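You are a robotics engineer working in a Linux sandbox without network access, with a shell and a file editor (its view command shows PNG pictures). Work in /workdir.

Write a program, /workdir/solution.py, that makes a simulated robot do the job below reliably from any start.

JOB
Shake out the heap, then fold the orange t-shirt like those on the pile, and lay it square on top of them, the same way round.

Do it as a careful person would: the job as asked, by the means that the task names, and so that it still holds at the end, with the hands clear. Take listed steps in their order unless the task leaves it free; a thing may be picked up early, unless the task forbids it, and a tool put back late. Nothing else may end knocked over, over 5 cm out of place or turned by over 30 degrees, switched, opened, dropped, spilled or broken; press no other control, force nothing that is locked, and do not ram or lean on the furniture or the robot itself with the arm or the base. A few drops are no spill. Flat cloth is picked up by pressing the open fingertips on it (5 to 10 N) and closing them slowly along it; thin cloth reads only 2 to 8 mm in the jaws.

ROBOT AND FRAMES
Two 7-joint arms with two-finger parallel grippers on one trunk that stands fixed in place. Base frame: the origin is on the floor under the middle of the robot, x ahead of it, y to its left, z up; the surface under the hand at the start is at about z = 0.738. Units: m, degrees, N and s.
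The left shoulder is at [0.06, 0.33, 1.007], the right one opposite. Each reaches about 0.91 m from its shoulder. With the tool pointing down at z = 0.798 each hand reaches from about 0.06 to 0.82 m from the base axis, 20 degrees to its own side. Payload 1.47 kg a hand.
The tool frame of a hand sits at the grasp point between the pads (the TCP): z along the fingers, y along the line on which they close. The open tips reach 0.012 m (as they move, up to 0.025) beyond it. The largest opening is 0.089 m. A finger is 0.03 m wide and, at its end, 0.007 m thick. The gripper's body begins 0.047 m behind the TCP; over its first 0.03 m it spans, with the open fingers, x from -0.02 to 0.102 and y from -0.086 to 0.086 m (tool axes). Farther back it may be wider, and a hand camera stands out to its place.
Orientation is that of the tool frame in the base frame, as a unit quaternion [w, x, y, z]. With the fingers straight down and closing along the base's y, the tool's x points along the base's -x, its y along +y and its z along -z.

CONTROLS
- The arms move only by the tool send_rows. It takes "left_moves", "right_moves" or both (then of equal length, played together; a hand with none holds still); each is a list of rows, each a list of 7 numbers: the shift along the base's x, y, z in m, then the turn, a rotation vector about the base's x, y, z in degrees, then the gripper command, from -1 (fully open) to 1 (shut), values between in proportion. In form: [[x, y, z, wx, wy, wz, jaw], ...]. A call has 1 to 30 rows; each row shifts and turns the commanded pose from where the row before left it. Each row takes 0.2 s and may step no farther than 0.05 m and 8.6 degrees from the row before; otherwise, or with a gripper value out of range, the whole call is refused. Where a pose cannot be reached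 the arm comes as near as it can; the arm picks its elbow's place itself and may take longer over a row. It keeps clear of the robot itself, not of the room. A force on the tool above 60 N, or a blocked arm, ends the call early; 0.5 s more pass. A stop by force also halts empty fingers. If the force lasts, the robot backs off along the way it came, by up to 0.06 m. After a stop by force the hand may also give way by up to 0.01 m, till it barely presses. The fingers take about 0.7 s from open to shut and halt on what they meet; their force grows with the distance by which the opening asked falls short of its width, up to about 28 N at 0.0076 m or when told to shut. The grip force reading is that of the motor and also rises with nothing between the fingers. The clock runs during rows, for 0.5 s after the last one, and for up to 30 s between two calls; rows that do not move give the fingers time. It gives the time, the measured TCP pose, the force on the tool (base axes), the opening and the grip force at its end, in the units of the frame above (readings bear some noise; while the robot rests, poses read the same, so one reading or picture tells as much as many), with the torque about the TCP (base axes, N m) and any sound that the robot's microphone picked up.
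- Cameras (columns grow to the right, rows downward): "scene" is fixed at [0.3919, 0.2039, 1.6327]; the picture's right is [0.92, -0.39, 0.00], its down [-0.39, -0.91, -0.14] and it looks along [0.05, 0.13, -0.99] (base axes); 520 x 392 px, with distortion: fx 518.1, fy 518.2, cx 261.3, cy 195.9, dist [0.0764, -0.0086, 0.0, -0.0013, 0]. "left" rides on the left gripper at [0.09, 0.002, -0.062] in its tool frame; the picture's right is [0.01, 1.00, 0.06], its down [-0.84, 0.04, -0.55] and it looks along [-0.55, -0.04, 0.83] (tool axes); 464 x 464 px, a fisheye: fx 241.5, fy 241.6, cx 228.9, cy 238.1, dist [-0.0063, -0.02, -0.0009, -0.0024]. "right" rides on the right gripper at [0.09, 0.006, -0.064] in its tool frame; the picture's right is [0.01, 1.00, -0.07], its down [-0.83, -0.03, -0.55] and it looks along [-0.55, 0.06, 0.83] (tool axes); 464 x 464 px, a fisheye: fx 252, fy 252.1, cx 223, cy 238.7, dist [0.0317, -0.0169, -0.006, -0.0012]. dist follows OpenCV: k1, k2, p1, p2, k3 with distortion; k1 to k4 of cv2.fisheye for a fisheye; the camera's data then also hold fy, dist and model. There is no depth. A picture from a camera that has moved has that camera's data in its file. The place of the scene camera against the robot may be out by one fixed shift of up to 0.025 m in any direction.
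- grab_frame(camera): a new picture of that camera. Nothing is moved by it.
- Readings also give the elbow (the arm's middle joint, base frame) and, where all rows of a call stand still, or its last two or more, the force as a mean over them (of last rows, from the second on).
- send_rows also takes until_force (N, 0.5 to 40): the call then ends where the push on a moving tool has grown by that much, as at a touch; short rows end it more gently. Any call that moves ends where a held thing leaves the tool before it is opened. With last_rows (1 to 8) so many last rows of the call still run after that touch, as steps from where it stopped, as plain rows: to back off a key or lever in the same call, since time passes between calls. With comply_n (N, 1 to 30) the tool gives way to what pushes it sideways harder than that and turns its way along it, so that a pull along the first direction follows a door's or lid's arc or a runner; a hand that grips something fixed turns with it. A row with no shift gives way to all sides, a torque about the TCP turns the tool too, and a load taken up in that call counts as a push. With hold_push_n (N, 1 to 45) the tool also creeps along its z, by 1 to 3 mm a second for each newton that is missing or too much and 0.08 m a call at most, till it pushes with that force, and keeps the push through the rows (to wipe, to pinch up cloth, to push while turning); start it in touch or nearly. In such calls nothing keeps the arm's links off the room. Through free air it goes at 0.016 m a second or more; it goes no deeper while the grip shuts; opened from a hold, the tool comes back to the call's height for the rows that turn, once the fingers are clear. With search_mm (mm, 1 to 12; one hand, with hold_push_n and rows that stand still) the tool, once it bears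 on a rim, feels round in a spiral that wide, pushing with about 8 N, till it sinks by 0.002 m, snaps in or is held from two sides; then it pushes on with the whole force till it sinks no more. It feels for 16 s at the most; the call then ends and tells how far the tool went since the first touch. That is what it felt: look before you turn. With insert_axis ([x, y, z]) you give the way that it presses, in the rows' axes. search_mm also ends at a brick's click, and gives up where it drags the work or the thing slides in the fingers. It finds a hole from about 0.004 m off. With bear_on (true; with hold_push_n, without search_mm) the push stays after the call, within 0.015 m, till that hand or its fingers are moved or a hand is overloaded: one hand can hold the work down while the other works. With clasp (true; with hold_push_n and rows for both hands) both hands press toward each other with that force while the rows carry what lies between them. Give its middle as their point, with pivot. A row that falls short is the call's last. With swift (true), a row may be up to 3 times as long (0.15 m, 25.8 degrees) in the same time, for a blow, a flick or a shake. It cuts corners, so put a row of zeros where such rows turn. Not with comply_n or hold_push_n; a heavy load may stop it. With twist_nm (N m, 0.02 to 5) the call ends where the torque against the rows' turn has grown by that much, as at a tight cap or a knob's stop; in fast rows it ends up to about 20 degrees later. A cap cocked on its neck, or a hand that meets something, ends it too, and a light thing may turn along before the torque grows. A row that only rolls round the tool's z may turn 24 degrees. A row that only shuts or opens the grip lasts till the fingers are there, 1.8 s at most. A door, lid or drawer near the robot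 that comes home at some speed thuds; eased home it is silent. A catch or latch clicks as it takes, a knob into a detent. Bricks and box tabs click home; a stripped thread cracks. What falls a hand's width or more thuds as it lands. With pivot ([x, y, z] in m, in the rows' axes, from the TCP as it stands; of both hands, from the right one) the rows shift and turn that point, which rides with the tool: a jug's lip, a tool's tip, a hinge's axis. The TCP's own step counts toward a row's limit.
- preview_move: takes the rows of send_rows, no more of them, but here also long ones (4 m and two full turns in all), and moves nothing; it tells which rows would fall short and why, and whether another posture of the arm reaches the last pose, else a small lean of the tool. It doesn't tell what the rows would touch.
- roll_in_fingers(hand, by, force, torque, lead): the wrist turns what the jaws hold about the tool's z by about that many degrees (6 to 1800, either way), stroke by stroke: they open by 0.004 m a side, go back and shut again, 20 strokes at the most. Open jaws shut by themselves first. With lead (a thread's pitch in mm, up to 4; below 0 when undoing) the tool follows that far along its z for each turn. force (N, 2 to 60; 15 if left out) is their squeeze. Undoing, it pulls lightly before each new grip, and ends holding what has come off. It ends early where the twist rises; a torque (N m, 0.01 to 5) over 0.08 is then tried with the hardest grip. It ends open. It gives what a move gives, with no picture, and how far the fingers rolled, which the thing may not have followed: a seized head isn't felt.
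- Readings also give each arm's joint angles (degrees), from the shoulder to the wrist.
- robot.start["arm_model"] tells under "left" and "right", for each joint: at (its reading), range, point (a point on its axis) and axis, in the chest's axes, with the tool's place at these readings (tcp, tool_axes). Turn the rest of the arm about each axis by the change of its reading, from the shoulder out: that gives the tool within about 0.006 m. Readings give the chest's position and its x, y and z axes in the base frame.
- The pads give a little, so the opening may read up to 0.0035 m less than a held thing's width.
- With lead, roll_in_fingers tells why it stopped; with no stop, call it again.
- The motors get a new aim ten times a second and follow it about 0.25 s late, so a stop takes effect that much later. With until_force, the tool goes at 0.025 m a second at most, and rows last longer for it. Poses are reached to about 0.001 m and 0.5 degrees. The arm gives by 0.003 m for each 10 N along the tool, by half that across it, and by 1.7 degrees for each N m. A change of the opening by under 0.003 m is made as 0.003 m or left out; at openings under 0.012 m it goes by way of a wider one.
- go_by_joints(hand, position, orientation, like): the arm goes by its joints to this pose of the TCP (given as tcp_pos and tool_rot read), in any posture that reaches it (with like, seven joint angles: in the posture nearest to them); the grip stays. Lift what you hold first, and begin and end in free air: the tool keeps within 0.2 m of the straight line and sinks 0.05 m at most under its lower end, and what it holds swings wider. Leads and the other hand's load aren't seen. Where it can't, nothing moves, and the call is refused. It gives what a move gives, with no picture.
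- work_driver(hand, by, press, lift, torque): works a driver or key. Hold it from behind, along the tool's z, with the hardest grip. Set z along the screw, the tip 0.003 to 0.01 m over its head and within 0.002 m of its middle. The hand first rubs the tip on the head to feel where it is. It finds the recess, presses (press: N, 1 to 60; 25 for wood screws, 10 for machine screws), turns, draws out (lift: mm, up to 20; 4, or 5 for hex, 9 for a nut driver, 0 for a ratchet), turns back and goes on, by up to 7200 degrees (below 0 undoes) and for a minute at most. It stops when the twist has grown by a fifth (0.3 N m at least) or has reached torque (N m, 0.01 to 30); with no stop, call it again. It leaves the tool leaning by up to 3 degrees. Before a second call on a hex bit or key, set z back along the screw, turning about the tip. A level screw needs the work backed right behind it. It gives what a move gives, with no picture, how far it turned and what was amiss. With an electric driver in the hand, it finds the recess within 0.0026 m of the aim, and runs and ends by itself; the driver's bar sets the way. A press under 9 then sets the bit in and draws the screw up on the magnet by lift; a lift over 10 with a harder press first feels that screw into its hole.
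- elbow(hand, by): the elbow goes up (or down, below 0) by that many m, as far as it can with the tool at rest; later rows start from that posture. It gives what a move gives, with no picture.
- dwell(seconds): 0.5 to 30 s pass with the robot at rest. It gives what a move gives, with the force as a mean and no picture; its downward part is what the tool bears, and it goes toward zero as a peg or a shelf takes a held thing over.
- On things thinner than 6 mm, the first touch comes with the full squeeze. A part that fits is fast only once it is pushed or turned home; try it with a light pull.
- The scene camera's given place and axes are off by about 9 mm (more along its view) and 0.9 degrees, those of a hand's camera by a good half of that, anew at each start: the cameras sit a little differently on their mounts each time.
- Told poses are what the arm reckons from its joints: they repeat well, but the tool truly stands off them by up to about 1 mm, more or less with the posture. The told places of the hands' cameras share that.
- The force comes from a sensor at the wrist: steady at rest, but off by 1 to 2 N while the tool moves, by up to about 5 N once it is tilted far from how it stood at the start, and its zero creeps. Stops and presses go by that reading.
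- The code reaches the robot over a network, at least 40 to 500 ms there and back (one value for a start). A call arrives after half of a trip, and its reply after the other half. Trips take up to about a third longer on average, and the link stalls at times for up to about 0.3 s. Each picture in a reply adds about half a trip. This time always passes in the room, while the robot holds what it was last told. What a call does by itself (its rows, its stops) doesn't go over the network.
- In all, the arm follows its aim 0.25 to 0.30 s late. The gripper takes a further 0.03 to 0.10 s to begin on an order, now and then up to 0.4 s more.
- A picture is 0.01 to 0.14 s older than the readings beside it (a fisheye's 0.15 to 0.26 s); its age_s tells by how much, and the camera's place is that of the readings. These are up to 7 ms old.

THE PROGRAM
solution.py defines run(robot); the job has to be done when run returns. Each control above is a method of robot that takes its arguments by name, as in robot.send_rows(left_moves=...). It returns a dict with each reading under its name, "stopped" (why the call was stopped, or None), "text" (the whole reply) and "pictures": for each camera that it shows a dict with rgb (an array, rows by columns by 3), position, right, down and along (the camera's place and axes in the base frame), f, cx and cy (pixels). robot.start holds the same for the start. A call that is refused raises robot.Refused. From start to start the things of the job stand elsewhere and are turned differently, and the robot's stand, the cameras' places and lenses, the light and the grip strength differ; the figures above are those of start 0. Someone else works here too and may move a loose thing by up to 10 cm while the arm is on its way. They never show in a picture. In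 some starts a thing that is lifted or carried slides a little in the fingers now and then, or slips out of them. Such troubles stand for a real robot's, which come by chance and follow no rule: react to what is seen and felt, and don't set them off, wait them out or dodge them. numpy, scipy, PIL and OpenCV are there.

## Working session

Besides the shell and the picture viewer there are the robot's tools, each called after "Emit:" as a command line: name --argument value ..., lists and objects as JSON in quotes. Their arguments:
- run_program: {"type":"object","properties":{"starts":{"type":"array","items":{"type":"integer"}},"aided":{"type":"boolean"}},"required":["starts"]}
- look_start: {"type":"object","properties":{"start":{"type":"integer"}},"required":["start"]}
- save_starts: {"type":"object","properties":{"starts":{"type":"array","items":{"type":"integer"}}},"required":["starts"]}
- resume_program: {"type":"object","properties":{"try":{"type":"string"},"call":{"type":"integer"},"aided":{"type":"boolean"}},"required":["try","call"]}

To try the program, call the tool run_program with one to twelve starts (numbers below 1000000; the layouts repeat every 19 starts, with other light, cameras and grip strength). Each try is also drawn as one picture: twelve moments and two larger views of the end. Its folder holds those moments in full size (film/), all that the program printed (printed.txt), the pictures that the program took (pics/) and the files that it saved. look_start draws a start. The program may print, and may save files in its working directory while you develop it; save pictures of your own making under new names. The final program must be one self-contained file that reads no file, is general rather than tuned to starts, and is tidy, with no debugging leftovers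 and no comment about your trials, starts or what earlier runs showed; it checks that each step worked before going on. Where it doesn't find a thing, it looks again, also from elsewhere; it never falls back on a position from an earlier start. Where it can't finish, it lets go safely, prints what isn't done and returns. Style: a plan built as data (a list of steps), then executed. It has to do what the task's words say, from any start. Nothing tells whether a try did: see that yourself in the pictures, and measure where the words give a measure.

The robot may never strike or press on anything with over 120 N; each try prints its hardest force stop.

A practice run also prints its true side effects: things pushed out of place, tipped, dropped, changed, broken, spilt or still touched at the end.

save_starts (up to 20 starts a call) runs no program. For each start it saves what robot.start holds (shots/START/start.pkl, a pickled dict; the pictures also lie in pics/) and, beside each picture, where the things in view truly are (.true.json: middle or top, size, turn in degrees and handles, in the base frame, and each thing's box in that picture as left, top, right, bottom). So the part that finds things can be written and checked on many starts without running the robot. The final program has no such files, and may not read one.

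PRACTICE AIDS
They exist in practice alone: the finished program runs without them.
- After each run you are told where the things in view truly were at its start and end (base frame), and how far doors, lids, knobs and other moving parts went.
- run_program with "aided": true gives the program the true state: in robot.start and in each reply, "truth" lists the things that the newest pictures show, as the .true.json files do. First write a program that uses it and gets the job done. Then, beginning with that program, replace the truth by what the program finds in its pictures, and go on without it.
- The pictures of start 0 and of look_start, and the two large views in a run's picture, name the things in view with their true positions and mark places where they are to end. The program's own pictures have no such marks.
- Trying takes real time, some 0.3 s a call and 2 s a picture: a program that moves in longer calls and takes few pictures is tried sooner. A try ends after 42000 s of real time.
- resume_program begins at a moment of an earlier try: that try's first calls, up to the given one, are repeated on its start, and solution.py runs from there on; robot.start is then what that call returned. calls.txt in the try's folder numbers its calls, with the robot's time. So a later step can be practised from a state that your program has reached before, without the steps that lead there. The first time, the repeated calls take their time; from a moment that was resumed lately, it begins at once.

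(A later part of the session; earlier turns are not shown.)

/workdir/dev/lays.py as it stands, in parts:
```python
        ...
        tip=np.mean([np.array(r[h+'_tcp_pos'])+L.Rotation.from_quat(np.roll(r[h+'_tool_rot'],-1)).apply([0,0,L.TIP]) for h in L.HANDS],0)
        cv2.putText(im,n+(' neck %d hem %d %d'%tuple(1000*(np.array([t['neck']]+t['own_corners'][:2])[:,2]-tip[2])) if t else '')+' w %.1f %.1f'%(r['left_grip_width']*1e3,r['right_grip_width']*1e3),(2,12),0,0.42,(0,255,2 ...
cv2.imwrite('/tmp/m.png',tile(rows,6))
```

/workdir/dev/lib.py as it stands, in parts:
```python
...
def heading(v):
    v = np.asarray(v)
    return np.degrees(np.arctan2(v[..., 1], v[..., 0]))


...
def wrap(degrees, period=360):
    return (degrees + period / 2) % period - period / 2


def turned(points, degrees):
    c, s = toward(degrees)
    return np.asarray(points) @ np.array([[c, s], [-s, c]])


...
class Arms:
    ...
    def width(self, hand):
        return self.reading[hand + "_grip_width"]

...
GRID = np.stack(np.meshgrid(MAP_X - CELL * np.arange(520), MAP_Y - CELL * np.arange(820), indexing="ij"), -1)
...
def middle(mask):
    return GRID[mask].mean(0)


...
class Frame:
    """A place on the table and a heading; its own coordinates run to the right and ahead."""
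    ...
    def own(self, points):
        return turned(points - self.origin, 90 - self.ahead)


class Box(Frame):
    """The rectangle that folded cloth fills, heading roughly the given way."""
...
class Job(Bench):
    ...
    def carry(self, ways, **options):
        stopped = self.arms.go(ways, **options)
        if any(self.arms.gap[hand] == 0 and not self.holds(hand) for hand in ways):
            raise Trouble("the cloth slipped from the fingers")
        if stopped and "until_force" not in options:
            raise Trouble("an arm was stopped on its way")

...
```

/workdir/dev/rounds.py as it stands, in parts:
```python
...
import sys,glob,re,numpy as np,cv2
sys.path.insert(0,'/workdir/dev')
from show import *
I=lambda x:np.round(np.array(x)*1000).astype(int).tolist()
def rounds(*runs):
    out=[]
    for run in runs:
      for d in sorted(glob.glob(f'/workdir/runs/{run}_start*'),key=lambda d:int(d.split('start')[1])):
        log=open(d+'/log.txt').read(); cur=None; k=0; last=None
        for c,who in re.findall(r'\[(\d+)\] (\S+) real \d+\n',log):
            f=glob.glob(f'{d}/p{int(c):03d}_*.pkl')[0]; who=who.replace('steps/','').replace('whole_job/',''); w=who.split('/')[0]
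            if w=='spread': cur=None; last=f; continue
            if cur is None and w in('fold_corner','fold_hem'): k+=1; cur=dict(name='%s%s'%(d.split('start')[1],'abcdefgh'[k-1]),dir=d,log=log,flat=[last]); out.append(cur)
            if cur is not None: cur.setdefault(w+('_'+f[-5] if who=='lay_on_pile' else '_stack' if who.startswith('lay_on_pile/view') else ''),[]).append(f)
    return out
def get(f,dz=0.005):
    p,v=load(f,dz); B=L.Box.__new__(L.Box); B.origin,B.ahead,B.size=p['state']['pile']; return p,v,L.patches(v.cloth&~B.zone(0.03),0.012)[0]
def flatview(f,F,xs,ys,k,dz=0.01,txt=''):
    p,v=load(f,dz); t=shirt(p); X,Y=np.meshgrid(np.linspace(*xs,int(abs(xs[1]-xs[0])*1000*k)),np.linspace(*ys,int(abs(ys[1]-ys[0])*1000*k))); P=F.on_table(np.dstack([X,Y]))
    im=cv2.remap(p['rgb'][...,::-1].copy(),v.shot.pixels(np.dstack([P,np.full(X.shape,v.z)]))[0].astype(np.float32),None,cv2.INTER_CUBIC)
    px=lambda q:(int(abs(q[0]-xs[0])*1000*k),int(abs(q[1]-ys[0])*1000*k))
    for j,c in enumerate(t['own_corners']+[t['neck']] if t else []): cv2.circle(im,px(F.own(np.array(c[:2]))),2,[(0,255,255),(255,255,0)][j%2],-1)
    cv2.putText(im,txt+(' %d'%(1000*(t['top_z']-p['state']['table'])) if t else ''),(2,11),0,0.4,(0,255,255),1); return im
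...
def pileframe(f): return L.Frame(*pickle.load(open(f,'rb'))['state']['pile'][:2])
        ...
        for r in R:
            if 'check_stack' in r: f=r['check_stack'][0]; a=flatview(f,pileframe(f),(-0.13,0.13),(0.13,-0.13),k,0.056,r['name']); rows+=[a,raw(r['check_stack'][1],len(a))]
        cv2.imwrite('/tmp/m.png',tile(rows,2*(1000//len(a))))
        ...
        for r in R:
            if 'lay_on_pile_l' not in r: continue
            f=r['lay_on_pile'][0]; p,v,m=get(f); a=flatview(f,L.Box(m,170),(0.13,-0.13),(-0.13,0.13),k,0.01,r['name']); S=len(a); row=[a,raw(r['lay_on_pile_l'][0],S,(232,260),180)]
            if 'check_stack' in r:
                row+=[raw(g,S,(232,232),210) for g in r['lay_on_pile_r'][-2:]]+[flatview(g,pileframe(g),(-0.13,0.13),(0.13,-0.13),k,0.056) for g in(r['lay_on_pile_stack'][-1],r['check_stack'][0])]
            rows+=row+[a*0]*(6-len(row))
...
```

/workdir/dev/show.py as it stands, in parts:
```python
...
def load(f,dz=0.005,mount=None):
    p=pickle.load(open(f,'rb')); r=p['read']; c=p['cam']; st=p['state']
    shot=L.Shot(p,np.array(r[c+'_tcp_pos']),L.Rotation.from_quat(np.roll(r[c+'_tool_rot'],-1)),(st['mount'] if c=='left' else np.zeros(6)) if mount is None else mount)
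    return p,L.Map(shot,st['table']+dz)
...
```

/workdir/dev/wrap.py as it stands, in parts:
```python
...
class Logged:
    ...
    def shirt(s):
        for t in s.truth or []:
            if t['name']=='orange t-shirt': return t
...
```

View /tmp/m.png

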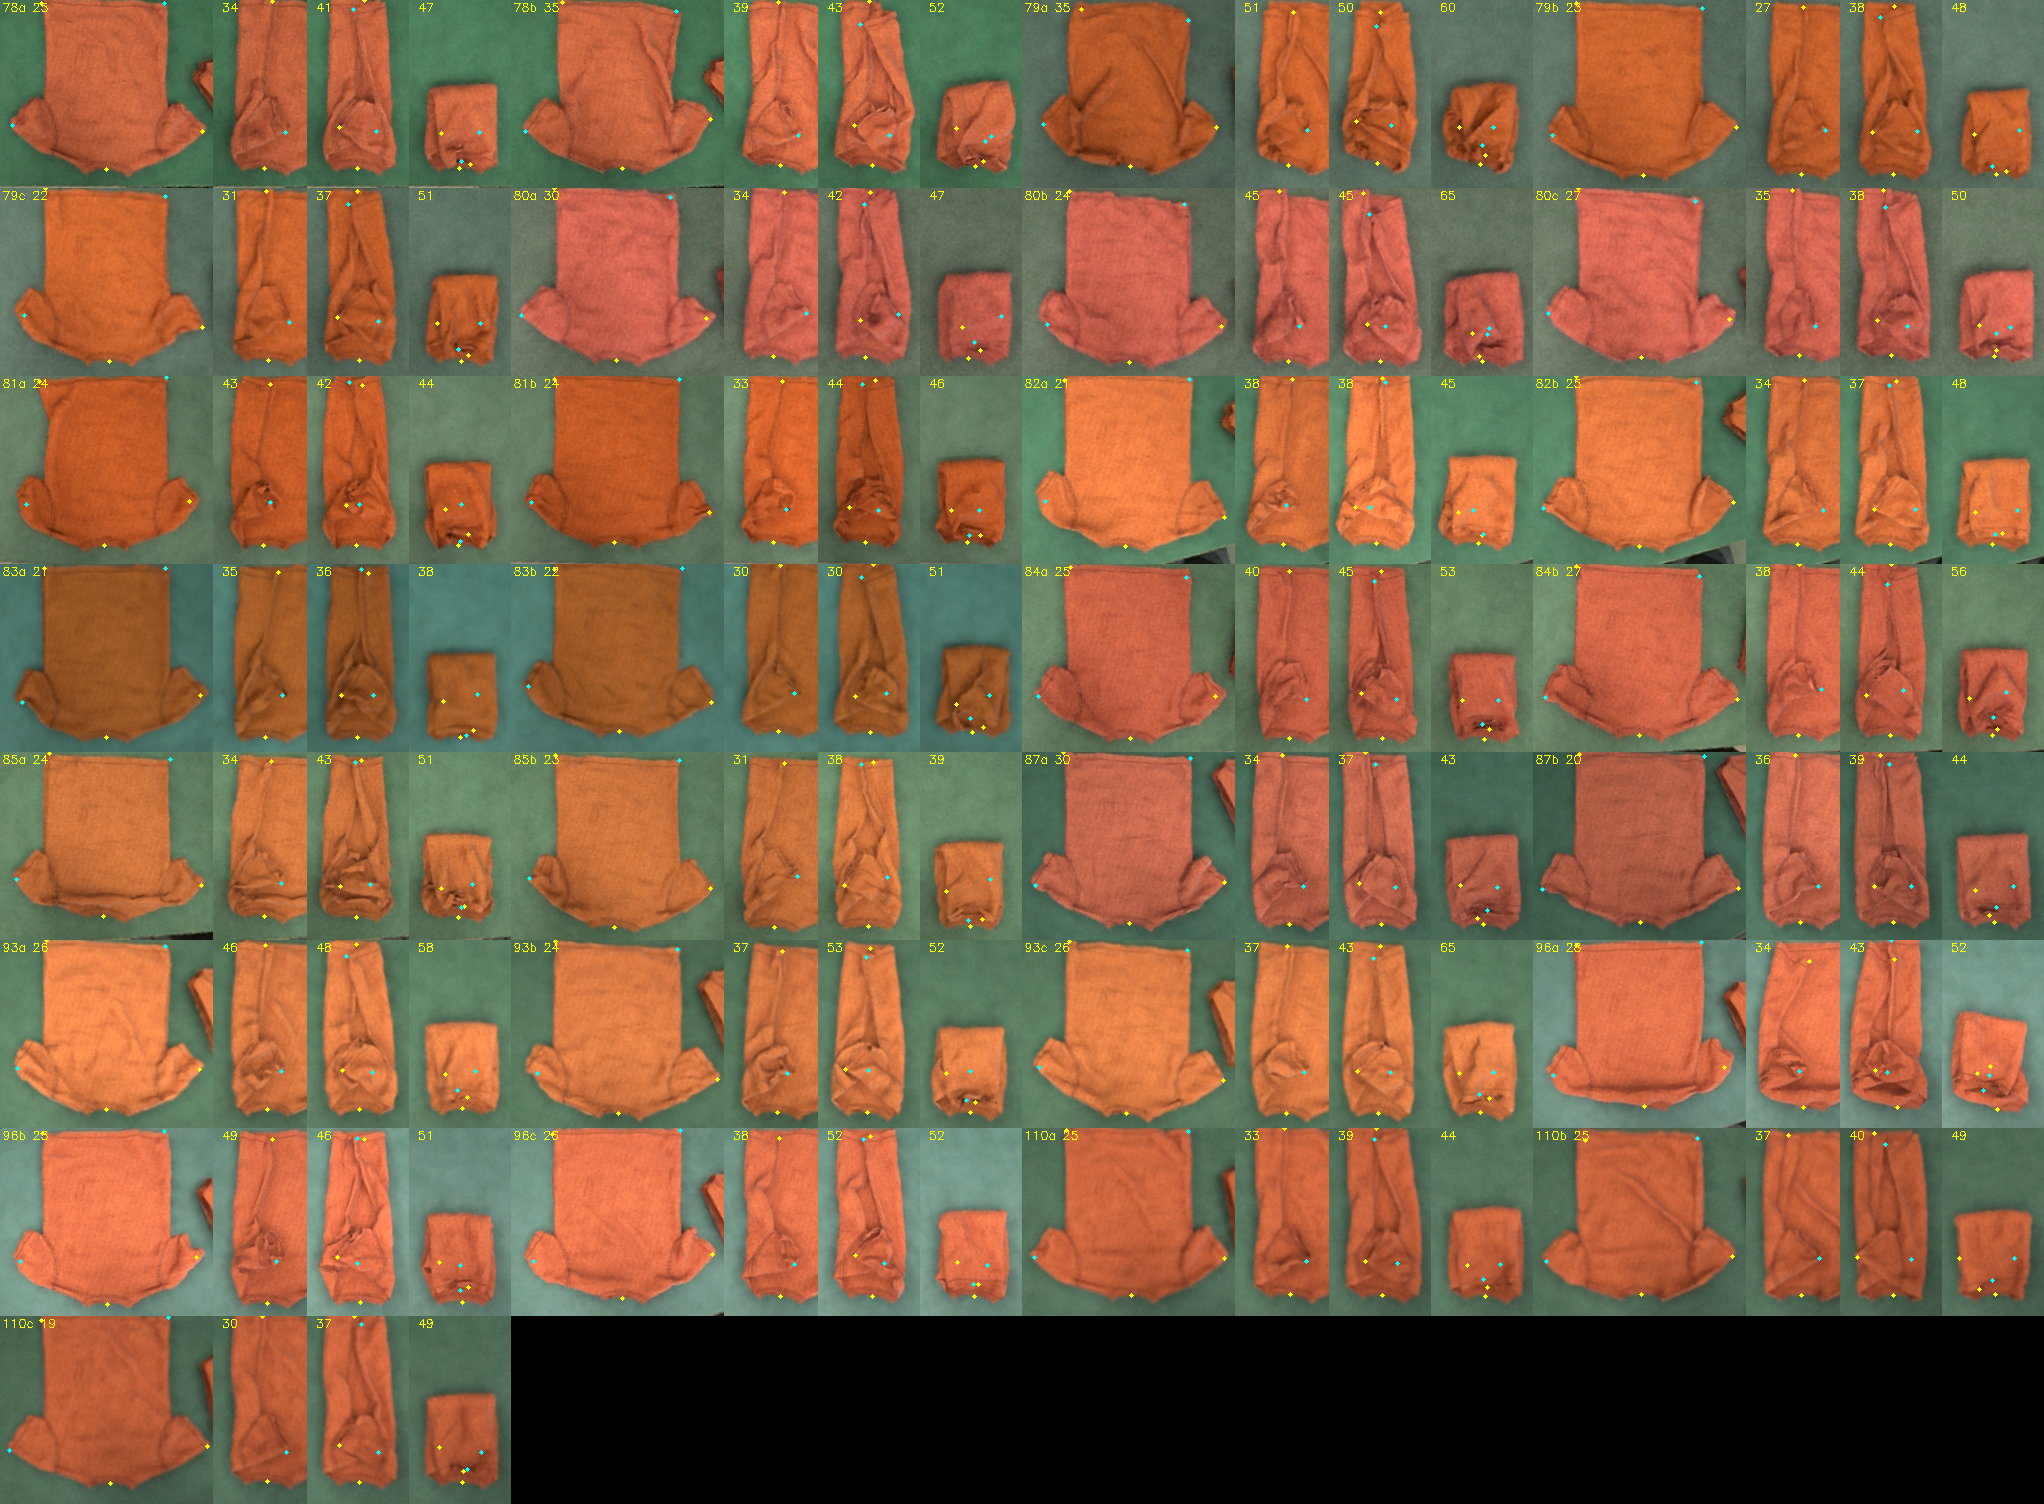

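```bash
cd /workdir && cat > dev/t_round.py <<'E'
import sys; sys.path.insert(0,'/workdir/dev')
from rounds import *
print('name | strip: widths at y=-.05 -.11 -.2 -.3 -.37, sleeve tips x | hem w | packet size, true size, top, neck, hem-neck | pinch w, carried w, F | laid: neck, hem-neck | final neck, hem-neck, true size')
for r in rounds(*sys.argv[1:]):
    if len(r.get('fold_hem',[]))<2: continue
    log=r['log']; num=lambda f:int(f.split('/p')[-1][:3]); after=lambda f:log[log.index('[%d] '%num(f)):]
    p,v,m=get(r['fold_hem'][0]); t=shirt(p); n=np.array(t['neck'][:2]); F=L.Frame(n,L.heading(n-L.middle(m))); P=F.own(L.GRID[m])
    s='%-4s %s %s'%(r['name'],I([np.ptp(P[abs(P[:,1]-y+0*0.015)<0.01,0]) for y in(-0.035,-0.095,-0.19,-0.28,-0.36)]),I(F.own(np.array(t['own_corners'])[2:,:2])[:,0]))
    s+=' | %.1f'%(1e3*float(re.search(r'fold_hem/turn_over/carry.* w([\d.]+)',after(r['fold_hem'][0])).group(1)))
    f=r.get('lay_on_pile',r['fold_hem'][1:])[0]; p,v,m=get(f); t=shirt(p); B=L.Box(m,F.ahead,3)
    def nk(F,t): n=F.own(np.array(t['neck'][:2])); return '%s %s'%(I(n),I(F.own(np.array(t['own_corners'])[:2,:2])[:,1]-n[1]))
    s+=' | %s %s %d %s'%(I(B.size),I(t['size'][:2]),I(t['top_z']-p['state']['table']),nk(B,t))
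    if 'lay_on_pile_l' in r:
        w=lambda f:'%.1f %.1f'%tuple(1e3*pickle.load(open(f,'rb'))['read'][h+'_grip_width'] for h in L.HANDS); s+=' | '+w(r['lay_on_pile_l'][0])
    if 'check_stack' in r:
        s+=' > '+w(r['lay_on_pile_r'][-1])
        for f in(r['lay_on_pile_stack'][-1],r['check_stack'][0]): t=shirt(pickle.load(open(f,'rb'))); s+=' | '+nk(pileframe(f),t)
        s+=' %s'%I(t['size'][:2])
    print(s.replace(',',''))
E
python3 dev/t_round.py 018
```

```text
name | strip: widths at y=-.05 -.11 -.2 -.3 -.37, sleeve tips x | hem w | packet size, true size, top, neck, hem-neck | pinch w, carried w, F | laid: neck, hem-neck | final neck, hem-neck, true sizeTraceback (most recent call last):
  File "/workdir/dev/t_round.py", line 12, in <module>
    s+=' | %s %s %d %s'%(I(B.size),I(t['size'][:2]),I(t['top_z']-p['state']['table']),nk(B,t))
                                     ~^^^^^^^^
KeyError: 'size'
```

```bash
cd /workdir && python3 - <<'E'
s=open('dev/t_round.py').read()
s=s.replace("I(t['size'][:2]),I(t['top_z']","tsize(B,t),I(t['top_z']").replace("%I(t['size'][:2])","%tsize(pileframe(f),t)")
s=s.replace("for r in rounds","def tsize(F,t):\n    c=F.own(np.array(t['corners'])[:,:2]); return I(np.ptp(L.turned(c,-L.wrap(L.heading(c[1]-c[0]),90)),axis=0))\nfor r in rounds")
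open('dev/t_round.py','w').write(s)
E
python3 dev/t_round.py 018; python3 - <<'E'
import pickle,glob
p=pickle.load(open(glob.glob('/workdir/runs/018_start87/p497*')[0],'rb'))
for t in p['truth']: print(t)
E
```

```text
name | strip: widths at y=-.05 -.11 -.2 -.3 -.37, sleeve tips x | hem w | packet size, true size, top, neck, hem-neck | pinch w, carried w, F | laid: neck, hem-neck | final neck, hem-neck, true size
78a  [184 171 161 152 145] [47 -44] | 6.3 | [178 210] [168 208] 47 [6 98] [-8 -18] | 5.7 8.1 > 5.1 7.2 | [-4 88] [14 -6] | [-7 96] [13 -5] [158 202]
78b  [191 186 167 155 145] [46 -41] | 5.1 | [184 215] [174 216] 52 [-4 101] [-14 -65] | 3.9 7.2 > 3.9 6.3 | [3 86] [-4 -63] | [3 91] [-8 -69] [179 168]
79a  [163 183 166 147 135] [57 -27] | 6.4 | [176 203] [152 215] 60 [-9 97] [-25 -48] | 6.8 9.7
79b  [176 167 153 149 136] [52 -58] | 7.7 | [167 206] [154 197] 48 [0 102] [-9 -20] | 6.4 8.4 > 5.3 7.9 | [4 90] [19 -15] | [1 92] [19 -14] [150 206]
79c  [174 172 158 152 140] [55 -46] | 6.4 | [166 210] [152 226] 51 [-3 105] [-15 -29] | 6.4 7.7 > 4.4 6.8 | [-3 85] [4 -20] | [-4 90] [11 -21] [160 194]
80a  [175 177 165 159 145] [19 -72] | 6.8 | [175 212] [155 222] 47 [13 102] [-22 -40] | 7.6 7.9 > 7.2 7.2 | [-1 88] [5 -22] | [-3 97] [4 -27] [160 196]
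80b  [188 176 168 162 152] [30 -15] | 6.5 | [189 218] [185 210] 65 [7 102] [-12 -66] | 4.3 6.8
80c  [177 176 160 164 153] [35 -39] | 4.9 | [178 212] [171 211] 50 [5 101] [-14 -56] | 5.9 7.2 > 5.6 6.8 | [-5 77] [18 -46] | [-9 85] [13 -52] [172 193]
81a  [180 168 162 156 140] [26 -5] | 7.0 | [166 205] [169 207] 44 [11 98] [-24 -9] | 6.7 7.7 > 6.4 6.7 | [-4 66] [-3 5] | [-3 74] [-6 4] [156 201]
81b  [168 161 168 153 135] [43 -28] | 6.7 | [164 203] [155 211] 46 [10 97] [-17 -16] | 5.1 7.0 > 5.1 6.7 | [-10 63] [13 2] | [-12 77] [3 -4] [163 195]
82a  [194 182 173 167 152] [55 19] | 6.5 | [178 219] [163 207] 45 [-5 105] [-22 -23] | 7.2 7.6 > 6.8 6.8 | [12 91] [-2 -11] | [10 93] [-3 -11] [162 192]
82b  [187 171 165 160 150] [41 -58] | 6.8 | [176 216] [170 210] 48 [6 102] [-28 -26] | 6.5 8.4 > 5.3 7.2 | [-2 86] [3 -3] | [-4 97] [-7 -14] [166 190]
83a  [174 165 168 160 150] [43 -35] | 6.8 | [171 210] [165 197] 39 [6 100] [-18 -6] | 6.8 8.0 > 6.0 7.6 | [2 86] [1 -1] | [1 94] [-1 0] [162 195]
83b  [184 170 168 156 138] [39 -38] | 4.8 | [172 213] [173 195] 52 [4 101] [-12 -33] | 4.0 6.8 > 5.2 7.6 | [0 88] [10 -17] | [-3 93] [12 -20] [170 175]
84a  [164 160 158 146 135] [48 -37] | 7.2 | [163 210] [156 214] 53 [0 103] [-24 -36] | 6.4 8.0 > 5.2 7.2 | [11 89] [14 -16] | [6 103] [4 -21] [159 209]
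84b  [163 169 166 155 144] [58 -31] | 6.4 | [165 214] [158 226] 56 [-1 103] [-15 -43] | 6.8 7.2 > 6.0 6.4 | [-10 89] [7 -26] | [-13 98] [7 -30] [162 207]
85a  [180 169 161 147 130] [40 -33] | 6.9 | [169 203] [161 208] 52 [-2 100] [-26 -25] | 6.0 6.9 > 5.3 6.0 | [20 76] [23 15] | [24 85] [16 10] [160 182]
85b  [158 160 162 144 131] [57 -48] | 7.1 | [163 206] [165 204] 40 [5 102] [-16 -15] | 7.1 8.5 > 6.0 8.0 | [45 20] [-15 8] | [31 28] [-17 4] [180 213]
87a  [176 177 178 169 164] [51 -37] | 5.3 | [187 225] [167 207] 43 [6 106] [-17 -35] | 5.9 6.3 > 5.3 5.0 | [-2 86] [6 -22] | [-5 91] [6 -24] [180 204]
87b  [184 181 180 168 160] [42 -49] | 5.3 | [184 224] [169 207] 40 [5 106] [-19 -38] | 5.9 7.3 > 5.0 6.9 | [-7 88] [0 -10] | [-8 99] [-3 -15] [173 196]
93a  [176 176 173 157 139] [42 -31] | 6.4 | [178 218] [173 199] 47 [4 100] [-30 -47] | 6.1 6.4 > 5.8 6.1 | [6 100] [-2 -36] | [0 110] [-8 -41] [169 193]
93b  [176 178 166 152 135] [56 0] | 7.7 | [178 217] [167 204] 48 [-3 101] [-27 -31] | 6.4 7.0 > 6.1 6.7 | [10 82] [18 -7] | [6 91] [13 -11] [169 198]
93c  [167 176 173 158 142] [52 -30] | 6.1 | [177 226] [165 220] 59 [4 103] [-33 -46] | 4.5 6.1 > 4.5 4.8 | [0 85] [-36 -47] | [-4 95] [-45 -57] [184 206]
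96a  [180 179 178 165 146] [44 14] | 4.8 | [181 235] [168 231] 52 [-15 115] [-105 -48]
96b  [168 183 168 152 140] [53 4] | 7.2 | [175 217] [151 222] 44 [-6 107] [-38 -31] | 6.8 7.2 > 6.4 6.8 | [14 77] [-13 -21] | [13 86] [-17 -23] [160 195]
96c  [172 174 161 159 148] [40 -32] | 7.2 | [174 214] [165 215] 51 [-4 103] [-31 -30] | 6.8 8.4 > 6.0 7.6 | [6 82] [-4 -18] | [0 92] [-8 -20] [171 197]
110a [189 187 173 168 156] [42 -36] | 6.4 | [188 222] [176 214] 42 [2 105] [-23 -43] | 6.8 8.4 > 6.4 7.7 | [0 104] [-8 -44] | [-3 112] [-15 -48] [171 203]
110b [172 179 182 180 169] [83 -48] | 6.4 | [184 216] [162 212] 50 [0 100] [-13 -35] | 8.4 7.3 > 7.9 6.8 | [1 95] [17 -22] | [-5 105] [12 -28] [180 180]
110c [186 181 167 169 157] [49 -47] | 6.4 | [180 224] [167 214] 43 [1 107] [-28 -34] | 7.3 7.7 > 6.4 6.8 | [0 92] [4 -11] | [-3 100] [1 -14] [175 195]
{'name': 'orange t-shirt', 'centre': [0.501, 0.156, 0.79], 'corners': [[0.407, 0.072, 0.783], [0.593, 0.058, 0.786], [0.61, 0.227, 0.792], [0.415, 0.245, 0.789]], 'top_z': 0.812, 'own_corners': [[0.598, 0.175, 0.793], [0.586, 0.143, 0.795], [0.532, 0.204, 0.789], [0.51, 0.112, 0.792]], 'lies_open': 0.26, 'neck': [0.601, 0.161, 0.798]}
{'name': 'folded orange t-shirt', 'centre': [0.505, 0.152, 0.771], 'corners': [[0.391, 0.083, 0.761], [0.588, 0.056, 0.779], [0.595, 0.241, 0.768], [0.392, 0.223, 0.772]], 'top_z': 0.789}
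{'name': 'folded orange t-shirt', 'centre': [0.51, 0.158, 0.756], 'corners': [[0.391, 0.097, 0.759], [0.589, 0.059, 0.764], [0.604, 0.243, 0.749], [0.402, 0.236, 0.757]], 'top_z': 0.769}
```

```bash
cd /workdir && python3 dev/rounds.py lay 018 0.66 81a 81b 85a 85b 93a 110a 110b 96b 79a 93c 78b 83b; python3 - <<'E'
import sys; sys.path.insert(0,'/workdir/dev')
from rounds import *
for r in rounds('018'):
    if 'check_stack' not in r: continue
    o=[]
    for f in [r['lay_on_pile_l'][-1]]+r['lay_on_pile_r'][-2:]:
        p=pickle.load(open(f,'rb')); t=shirt(p); q=p['read']; tip=np.mean([np.array(q[h+'_tcp_pos'])+L.Rotation.from_quat(np.roll(q[h+'_tool_rot'],-1)).apply([0,0,L.TIP]) for h in L.HANDS],0)
        o.append(t and I(np.array([t['neck']]+t['own_corners'][:2])[:,2]-tip[2]))
    P=pileframe(f); n=shirt(pickle.load(open(r['lay_on_pile_stack'][-1],'rb')))
    print('%-4s'%r['name'],*o,'tip',I(P.own(tip[:2])),I(tip[2]-p['state']['table']),'neck',t and I(P.own(np.array(t['neck'][:2]))),'>',I(P.own(np.array(n['neck'][:2]))),'fold end',I(np.sort(P.own(np.array(n['corners'])[:,:2])[:,1])[:2]),'F',q['left_ft_force'],q['right_ft_force'])
E
```

```text
78a  [11, 5, 0] [5, 5, 3] [5, 10, 6] tip [-4, 43] 55 neck [-6, 30] > [-4, 88] fold end [-90, -79] F [0.9, -2.5, 0.6] [-1.7, 1.4, 1.7]
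78b  [12, 16, 10] [10, 17, -33] [14, 17, -19] tip [-2, 42] 53 neck [1, 35] > [3, 86] fold end [-88, -62] F [-0.7, -2.3, 0.5] [-1.1, 0.5, 1.3]
79b  [5, 7, -2] [3, 3, 0] [4, 4, 1] tip [0, 39] 52 neck [0, 33] > [4, 90] fold end [-91, -84] F [-0.8, -3.0, 0.8] [-1.2, 3.3, 1.7]
79c  [11, 12, -1] [9, 12, -1] [8, 11, 0] tip [-3, 42] 53 neck [-4, 31] > [-3, 85] fold end [-83, -83] F [-0.4, -0.7, 0.2] [-0.9, 1.4, 0.8]
80a  [-8, 14, 9] [-6, 12, -1] [-3, 10, 1] tip [-13, 43] 55 neck [-14, 33] > [-1, 88] fold end [-105, -89] F [0.1, -2.9, 0.3] [-1.1, 2.8, 1.8]
80c  [6, 12, 10] [0, 15, -29] [1, 15, -22] tip [-5, 42] 54 neck [-5, 34] > [-5, 77] fold end [-97, -84] F [0.2, -2.0, 0.2] [-0.3, 1.9, 0.8]
81a  [2, 2, 2] [0, -3, 0] [4, 1, 6] tip [-7, 40] 53 neck [-6, 29] > [-4, 66] fold end [-97, -92] F [-1.0, -2.0, 0.4] [-0.3, 1.2, 2.0]
81b  [7, 8, -1] [2, 2, -6] [4, 6, 3] tip [-7, 39] 52 neck [-12, 32] > [-10, 63] fold end [-99, -82] F [-0.4, -1.8, -0.5] [0.1, 0.4, 0.5]
82a  [7, 11, 3] [2, 16, 8] [4, 15, 9] tip [4, 48] 56 neck [6, 41] > [12, 91] fold end [-94, -92] F [2.1, -3.2, -0.4] [-2.5, 2.8, 2.3]
82b  [11, 14, 4] [8, 11, 6] [8, 12, 7] tip [-2, 46] 55 neck [-2, 40] > [-2, 86] fold end [-90, -88] F [2.0, -3.4, -0.3] [-3.5, 0.8, 1.4]
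83a  [-6, 15, 2] [-4, 11, 8] [-2, 12, 11] tip [-9, 43] 54 neck [-10, 32] > [2, 86] fold end [-96, -86] F [-0.2, -1.9, 0.8] [-0.4, 2.2, 1.7]
83b  [-6, 6, 4] [-2, 5, 5] [2, 8, 7] tip [-3, 37] 52 neck [-6, 23] > [0, 88] fold end [-91, -72] F [-0.2, -1.9, 0.1] [-1.0, 2.7, 1.9]
84a  [14, 13, 1] [5, 16, -1] [5, 19, 3] tip [-3, 42] 54 neck [-2, 30] > [11, 89] fold end [-88, -79] F [-1.6, -3.3, 0.9] [0.4, 2.4, 1.9]
84b  [14, 10, 5] [10, 12, -10] [10, 17, -5] tip [2, 44] 55 neck [2, 40] > [-10, 89] fold end [-97, -96] F [-1.0, -3.3, 0.4] [0.4, 3.1, 1.4]
85a  [-2, 19, 4] [-2, 20, 3] [2, 22, 5] tip [2, 39] 50 neck [10, 27] > [20, 76] fold end [-75, -68] F [-1.6, -2.7, 0.3] [0.6, 4.1, 1.9]
85b  [-3, 6, 0] [-39, -28, -26] [0, -5, 0] tip [-2, 41] 48 neck [45, 11] > [45, 20] fold end [-144, -53] F [-0.4, -0.1, 0.0] [0.4, 0.8, 0.7]
87a  [0, 17, 9] [1, 20, -5] [0, 19, -4] tip [-4, 50] 58 neck [-8, 45] > [-2, 86] fold end [-111, -97] F [-0.8, -2.2, 0.8] [-0.4, 2.1, 1.8]
87b  [12, 3, -1] [8, 7, -5] [8, 7, -5] tip [-2, 50] 56 neck [-4, 43] > [-7, 88] fold end [-96, -87] F [-0.5, -2.4, -0.1] [-0.2, 2.5, 0.8]
93a  [20, 8, -3] [18, 8, -15] [18, 10, -7] tip [-1, 47] 56 neck [-8, 37] > [6, 100] fold end [-86, -78] F [-1.5, -1.5, 1.1] [-0.6, 1.7, 1.5]
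93b  [10, 10, -4] [9, 8, -4] [9, 8, -2] tip [3, 47] 57 neck [3, 40] > [10, 82] fold end [-88, -88] F [-0.4, -3.0, 0.9] [-0.5, 3.6, 1.7]
93c  [6, 2, -4] [2, -42, -29] [4, -29, -29] tip [-5, 50] 56 neck [-3, 42] > [0, 85] fold end [-105, -89] F [-1.4, -1.7, 0.8] [-0.1, 2.1, 0.6]
96b  [13, 8, -1] [5, 1, -3] [7, 2, 1] tip [4, 47] 49 neck [7, 39] > [14, 77] fold end [-111, -86] F [0.0, -2.4, 0.5] [-0.3, 1.6, 2.1]
96c  [12, 10, -3] [7, 11, -3] [8, 11, -1] tip [2, 44] 48 neck [7, 33] > [6, 82] fold end [-103, -100] F [-0.3, -1.7, 0.1] [-0.5, 2.4, 1.4]
110a [-3, 13, 2] [0, 14, -8] [1, 13, -7] tip [1, 49] 56 neck [-3, 40] > [0, 104] fold end [-88, -74] F [-2.0, -2.7, 0.5] [0.1, 2.8, 1.5]
110b [3, 21, 13] [6, 22, 2] [6, 21, -2] tip [3, 45] 56 neck [-6, 36] > [1, 95] fold end [-87, -72] F [-1.1, -2.1, 0.2] [-0.7, 1.7, 0.8]
110c [-1, 11, 6] [3, 12, 3] [3, 11, 3] tip [3, 49] 56 neck [3, 42] > [0, 92] fold end [-97, -79] F [-2.6, -3.3, 0.9] [-0.3, 2.7, 0.4]
```

View /tmp/m.png

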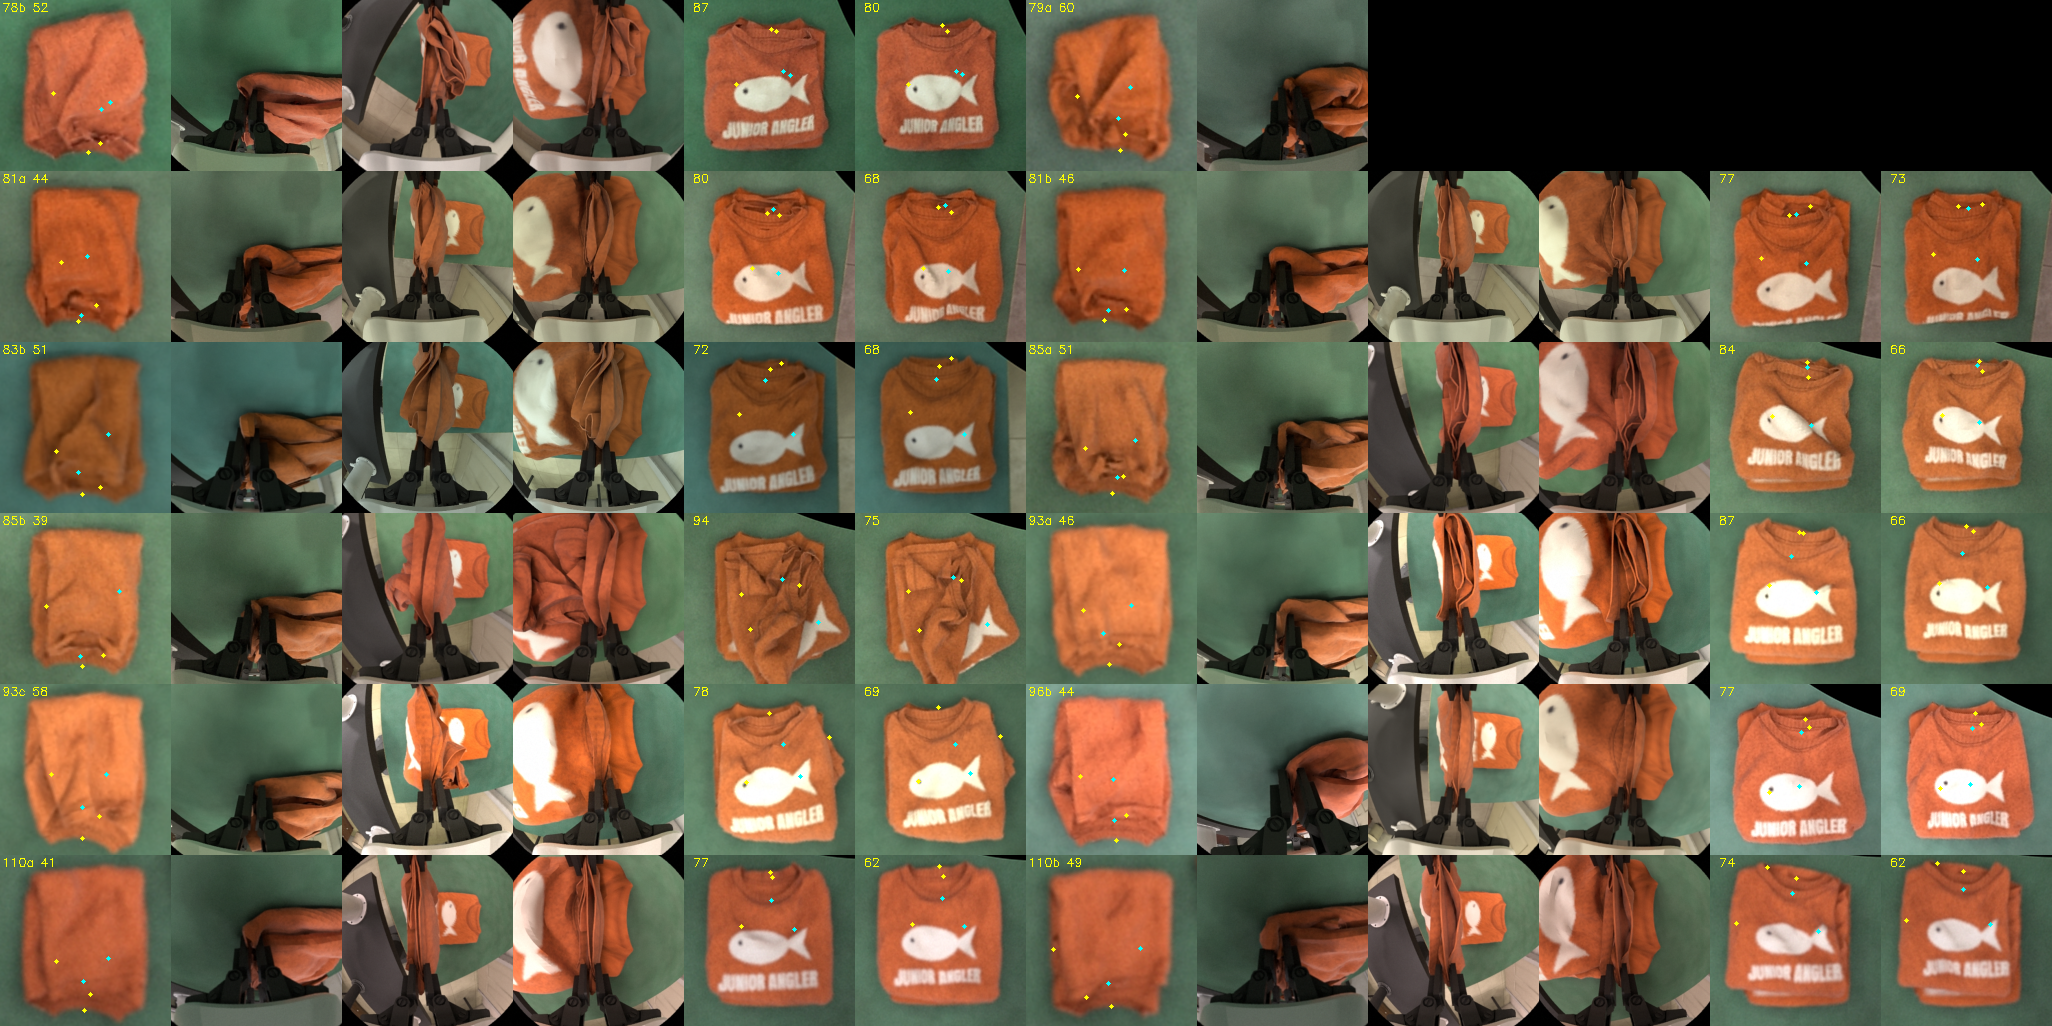

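```bash
cd /workdir && for n in 78 85; do grep -B3 "TROUBLE an arm" runs/018_start$n/log.txt | cut -c1-520; echo; done; grep -h "stopped" runs/018_start*/log.txt | grep -v "changed by as much" | sed 's/.*t=[0-9.]* //' | cut -c1-90 | sed 's/row [0-9]*//' | sort | uniq -c; grep -B2 -A2 "above 60\|over 60\|60 N" runs/018_start79/log.txt | cut -c1-420 | head -8
```

```text
[279] spread/draw_out/pinch real 33 t=485.0  l:[0.4666, 0.7317, 0.7781] F[-0.5, -2.5, 5.6] w0.0033 q[-48, 34, 3, 104, -2, 43, 40]
[280] spread/draw_out/pinch real 15 t=485.8  l:[0.4666, 0.7317, 0.7781] F[-0.5, -2.4, 5.7] w0.0033 q[-48, 34, 3, 104, -2, 43, 40]
[281] spread/draw_out/carry real 54 t=489.9 stopped in row 16 (left hand): the held thing left the tool; the commanded pose is now the l:[0.507, 0.8601, 1.3255] F[-0.5, -1.6, 0.1] w0.0009 q[-66, 18, 23, 60, -11, 52, -146]
TROUBLE an arm was stopped on its way

span 0.2891
[92] spread/shake_open real 20 t=169.8  l:[0.4582, 0.5486, 1.1597] F[-0.2, -1.6, -0.6] w0.0039 q[-39, -2, 10, 87, 0, 95, 55] r:[0.4091, 0.2635, 1.1569] F[0.4, 2.4, -1.3] w0.0037 q[68, 28, -15, 57, 11, 71, -28]
[93] spread/shake_open/carry real 72 t=176.8 stopped in row 30 (left hand): the arm was blocked (arm near the other arm); the commanded l:[0.3443, 0.5668, 0.7845] F[0.5, 0.4, -0.4] w0.0281 q[-49, 0, 7, 155, 67, 21, -21] r:[0.2941, 0.2811, 0.7848] F[-2.3, 0.5, -1.2] w0.0276 q[93, 42, -25, 100, 8, 24, -14] EXTRA['stops so far: 1']
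TROUBLE an arm was stopped on its way
--
span 0.306
[108] spread/shake_open real 24 t=202.7  l:[0.4613, 0.5657, 1.1616] F[-0.2, -1.1, -0.4] w0.0044 q[-51, 0, 21, 84, 0, 95, 54] r:[0.4097, 0.2637, 1.1581] F[1.1, 2.7, -1.5] w0.0037 q[58, 27, 2, 58, -1, 69, -24] EXTRA['stops so far: 1']
[109] spread/shake_open/carry real 88 t=210.0 stopped in row 30 (left hand): the arm was blocked (arm near the other arm); the commanded l:[0.3437, 0.5859, 0.786] F[0.6, 0.8, -0.5] w0.0283 q[-38, 2, -7, 152, 64, 23, -21] r:[0.2898, 0.2828, 0.7852] F[-0.8, 0.8, -0.6] w0.0283 q[79, 41, -8, 93, -14, 35, 1] EXTRA['stops so far: 2']
TROUBLE an arm was stopped on its way

      1     stopped = self.arms.go(ways, **options)
      3 TROUBLE an arm was stopped on its way
      2 stopped in  (left hand): the arm was blocked (arm near the other arm); the commanded
      1 stopped in  (left hand): the force on the tool passed its limit at 65 N (the readings
      1 stopped in  (left hand): the held thing left the tool; the commanded pose is now the
      2 stopped in  (left hand): the held thing left the tool; the commanded pose is now the 
      1 stopped in  (right hand): the held thing left the tool; the commanded pose is now the
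```

```bash
cd /workdir && grep -B9 -A4 "passed its limit" runs/018_start79/log.txt | cut -c1-330; grep -h "left the tool" runs/018_start*/log.txt | cut -c1-100; grep "berth\|two_grips" runs/018_start85/log.txt | head -8; grep -n "line\|near" dev/mock.py | head; sed -n 1,30p dev/mock.py
```

```text
[597] lay_on_pile/folded_packet/look/find_shirt/shoot real 1
CHECK packet [0.3917 0.3916] 174.886 [0.1684 0.2101] 0.9776 0.009
NECK [0.003  0.1006] 0.0012
   TRUTH packet open 0.24 own [[0.301, 0.384, 0.738], [0.318, 0.407, 0.74], [0.385, 0.455, 0.751], [0.376, 0.349, 0.737]] neck [0.288, 0.402, 0.735] top 0.786 size None
[598] lay_on_pile/pinch real 1 t=1060.5  l:[0.3071, 0.4631, 0.9089] F[0.4, 0.8, -0.8] w0.0748 q[-12, -35, -24, 156, -1, 59, 53]
[599] lay_on_pile/pinch real 1 t=1062.1  r:[0.2982, 0.2848, 0.9111] F[0.5, 0.1, 2.2] w0.0748 q[75, 23, -6, 110, 16, 16, -29]
[600] lay_on_pile/pinch real 3 t=1063.3  l:[0.3076, 0.4639, 0.7875] F[0.4, 0.7, -0.1] w0.0748 q[-4, -14, -34, 164, 10, 31, 39] r:[0.2959, 0.3361, 0.7875] F[-0.6, -0.1, 0.2] w0.0748 q[74, 44, -2, 98, 21, 5, -33]
[601] lay_on_pile/pinch real 24 t=1065.4 stopped in row 4 (left hand): the force on the tool changed by as much as was asked; the c l:[0.3077, 0.4631, 0.7575] F[-0.1, 1.7, 1.0] w0.0752 q[3, -5, -37, 164, 23, 25, 30]
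[602] lay_on_pile/pinch real 27 t=1067.5 stopped in row 4 (right hand): the force on the tool changed by as much as was asked; the  r:[0.2956, 0.3346, 0.7587] F[-0.3, 0.3, 0.2] w0.0748 q[72, 48, 0, 97, 21, 3, -33]
[603] lay_on_pile/pinch real 18 t=1068.9 stopped in row 4 (left hand): the force on the tool passed its limit at 65 N (the readings l:[0.3169, 0.4659, 0.7628] F[2.0, 0.3, 5.3] w0.0308 q[3, -5, -36, 162, 19, 26, 35] r:[0.3034, 0.3359, 0.7633] F[-0.4, 0.0, 3.1] w0.0288 q[70, 48, 1, 96, 20, 4, -34] EXTRA['stops so far: 1, the harde
[604] lay_on_pile/pinch real 100 t=1074.5  l:[0.3165, 0.4662, 0.7641] F[1.6, 0.7, 6.7] w0.0064 q[3, -5, -36, 162, 20, 27, 34] r:[0.3036, 0.3366, 0.7645] F[0.6, 0.5, 3.3] w0.0077 q[71, 48, 1, 96, 20, 3, -34] EXTRA['stops so far: 1, the hardest at 65 N']
[605] lay_on_pile real 3
[606] lay_on_pile/take_along/carry real 34 t=1077.2  l:[0.4819, 0.4533, 0.9727] F[-0.6, -0.7, -0.8] w0.0044 q[4, -6, -26, 123, 12, 64, 58] r:[0.4712, 0.312, 0.9701] F[-0.5, 2.1, -0.3] w0.0073 q[55, 39, 1, 73, 16, 38, -40] EXTRA['stops so far: 1, the hardest at 65 N']
[607] lay_on_pile/take_along/carry real 35 t=1080.0  l:[0.2782, 0.0969, 0.9799] F[-0.3, -0.9, -0.7] w0.0044 q[22, -44, 19, 153, 22, 58, 120] r:[0.2847, -0.0395, 0.9802] F[-0.5, 1.8, -0.2] w0.0068 q[52, -31, -3, 148, 9, 50, -48] EXTRA['stops so far: 1, the hardest at 65 N']
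[281] spread/draw_out/carry real 54 t=489.9 stopped in row 16 (left hand): the held thing left the t
[456] spread/shake_open/carry real 25 t=797.4 stopped in row 6 (right hand): the held thing left the
[183] pat_down/feel real 22 t=335.2 stopped in row 3 (left hand): the held thing left the tool; the 
[426] clear_pile/draw_out/carry real 34 t=744.5 stopped in row 4 (left hand): the held thing left th
two_grips 0.2542 0.2845 True 76.2464
berth [0.32 0.25] 0.0 far 0.37 span 0.4673 turn 13.3981
two_grips 0.1432 0.1964 True 56.1376
berth [0.31 0.28] -10.0 far 0.42 span 0.2665 turn 23.8624
two_grips 0.1903 0.2095 True 79.8262
berth [0.31 0.28] -10.0 far 0.42 span 0.2572 turn 0.1738
two_grips 0.2104 0.2104 True 83.1489
berth [0.31 0.28] -10.0 far 0.42 span 0.2669 turn -3.1489
"""kinematic stand-in: catches crashes, refusals, reach and joint limit trouble"""
import sys,pickle,glob,numpy as np,os,json
sys.path.insert(0,'/workdir/dev')
from scipy.spatial.transform import Rotation as Rot
def rot(a,t):
    K=np.array([[0,-a[2],a[1]],[a[2],0,-a[0]],[-a[1],a[0],0]]); return np.eye(3)+np.sin(t)*K+(1-np.cos(t))*K@K
class Arm:
    def __init__(s,m):
        s.at=np.radians(m['at']); s.rng=np.radians(m['range']); s.pt=np.array(m['point'])+[0,0,1.007]; s.ax=np.array(m['axis']); s.ax/=np.linalg.norm(s.ax,axis=1)[:,None]
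        s.tcp=np.array(m['tcp'])+[0,0,1.007]; s.R=Rot.from_matrix(np.array(m['tool_axes']).T).as_matrix(); s.q=s.at.copy()
    def fk(s,q):
        R=np.eye(3); t=np.zeros(3); pts=[];axs=[]
        for i in range(7):
            pts.append(R@s.pt[i]+t); axs.append(R@s.ax[i])
            Q=rot(s.ax[i],q[i]-s.at[i]); t=t+R@(s.pt[i]-Q@s.pt[i]); R=R@Q
        return R@s.tcp+t,R@s.R,np.array(pts),np.array(axs)
    def ik(s,p,R,it=25):
        q=s.q.copy()
        for _ in range(it):
            pp,RR,pts,axs=s.fk(q)
            e=np.r_[p-pp,0.3*Rot.from_matrix(R@RR.T).as_rotvec()]
            if np.linalg.norm(e)<1e-4: break
            J=np.vstack([np.cross(axs,pp-pts).T,0.3*axs.T])
            dq=J.T@np.linalg.solve(J@J.T+(1e-4+0.3*np.linalg.norm(e))*np.eye(6),e)
            q=np.clip(q+dq*min(1,0.3/np.abs(dq).max()),s.rng[:,0],s.rng[:,1])
        s.q=q; return np.linalg.norm(e)
class Mock:
    class Refused(Exception): pass
    def __init__(s,n,pics=None,out=sys.stdout):
        s.start=pickle.load(open(f'/workdir/shots/{n}/start.pkl','rb')); s.out=out
```

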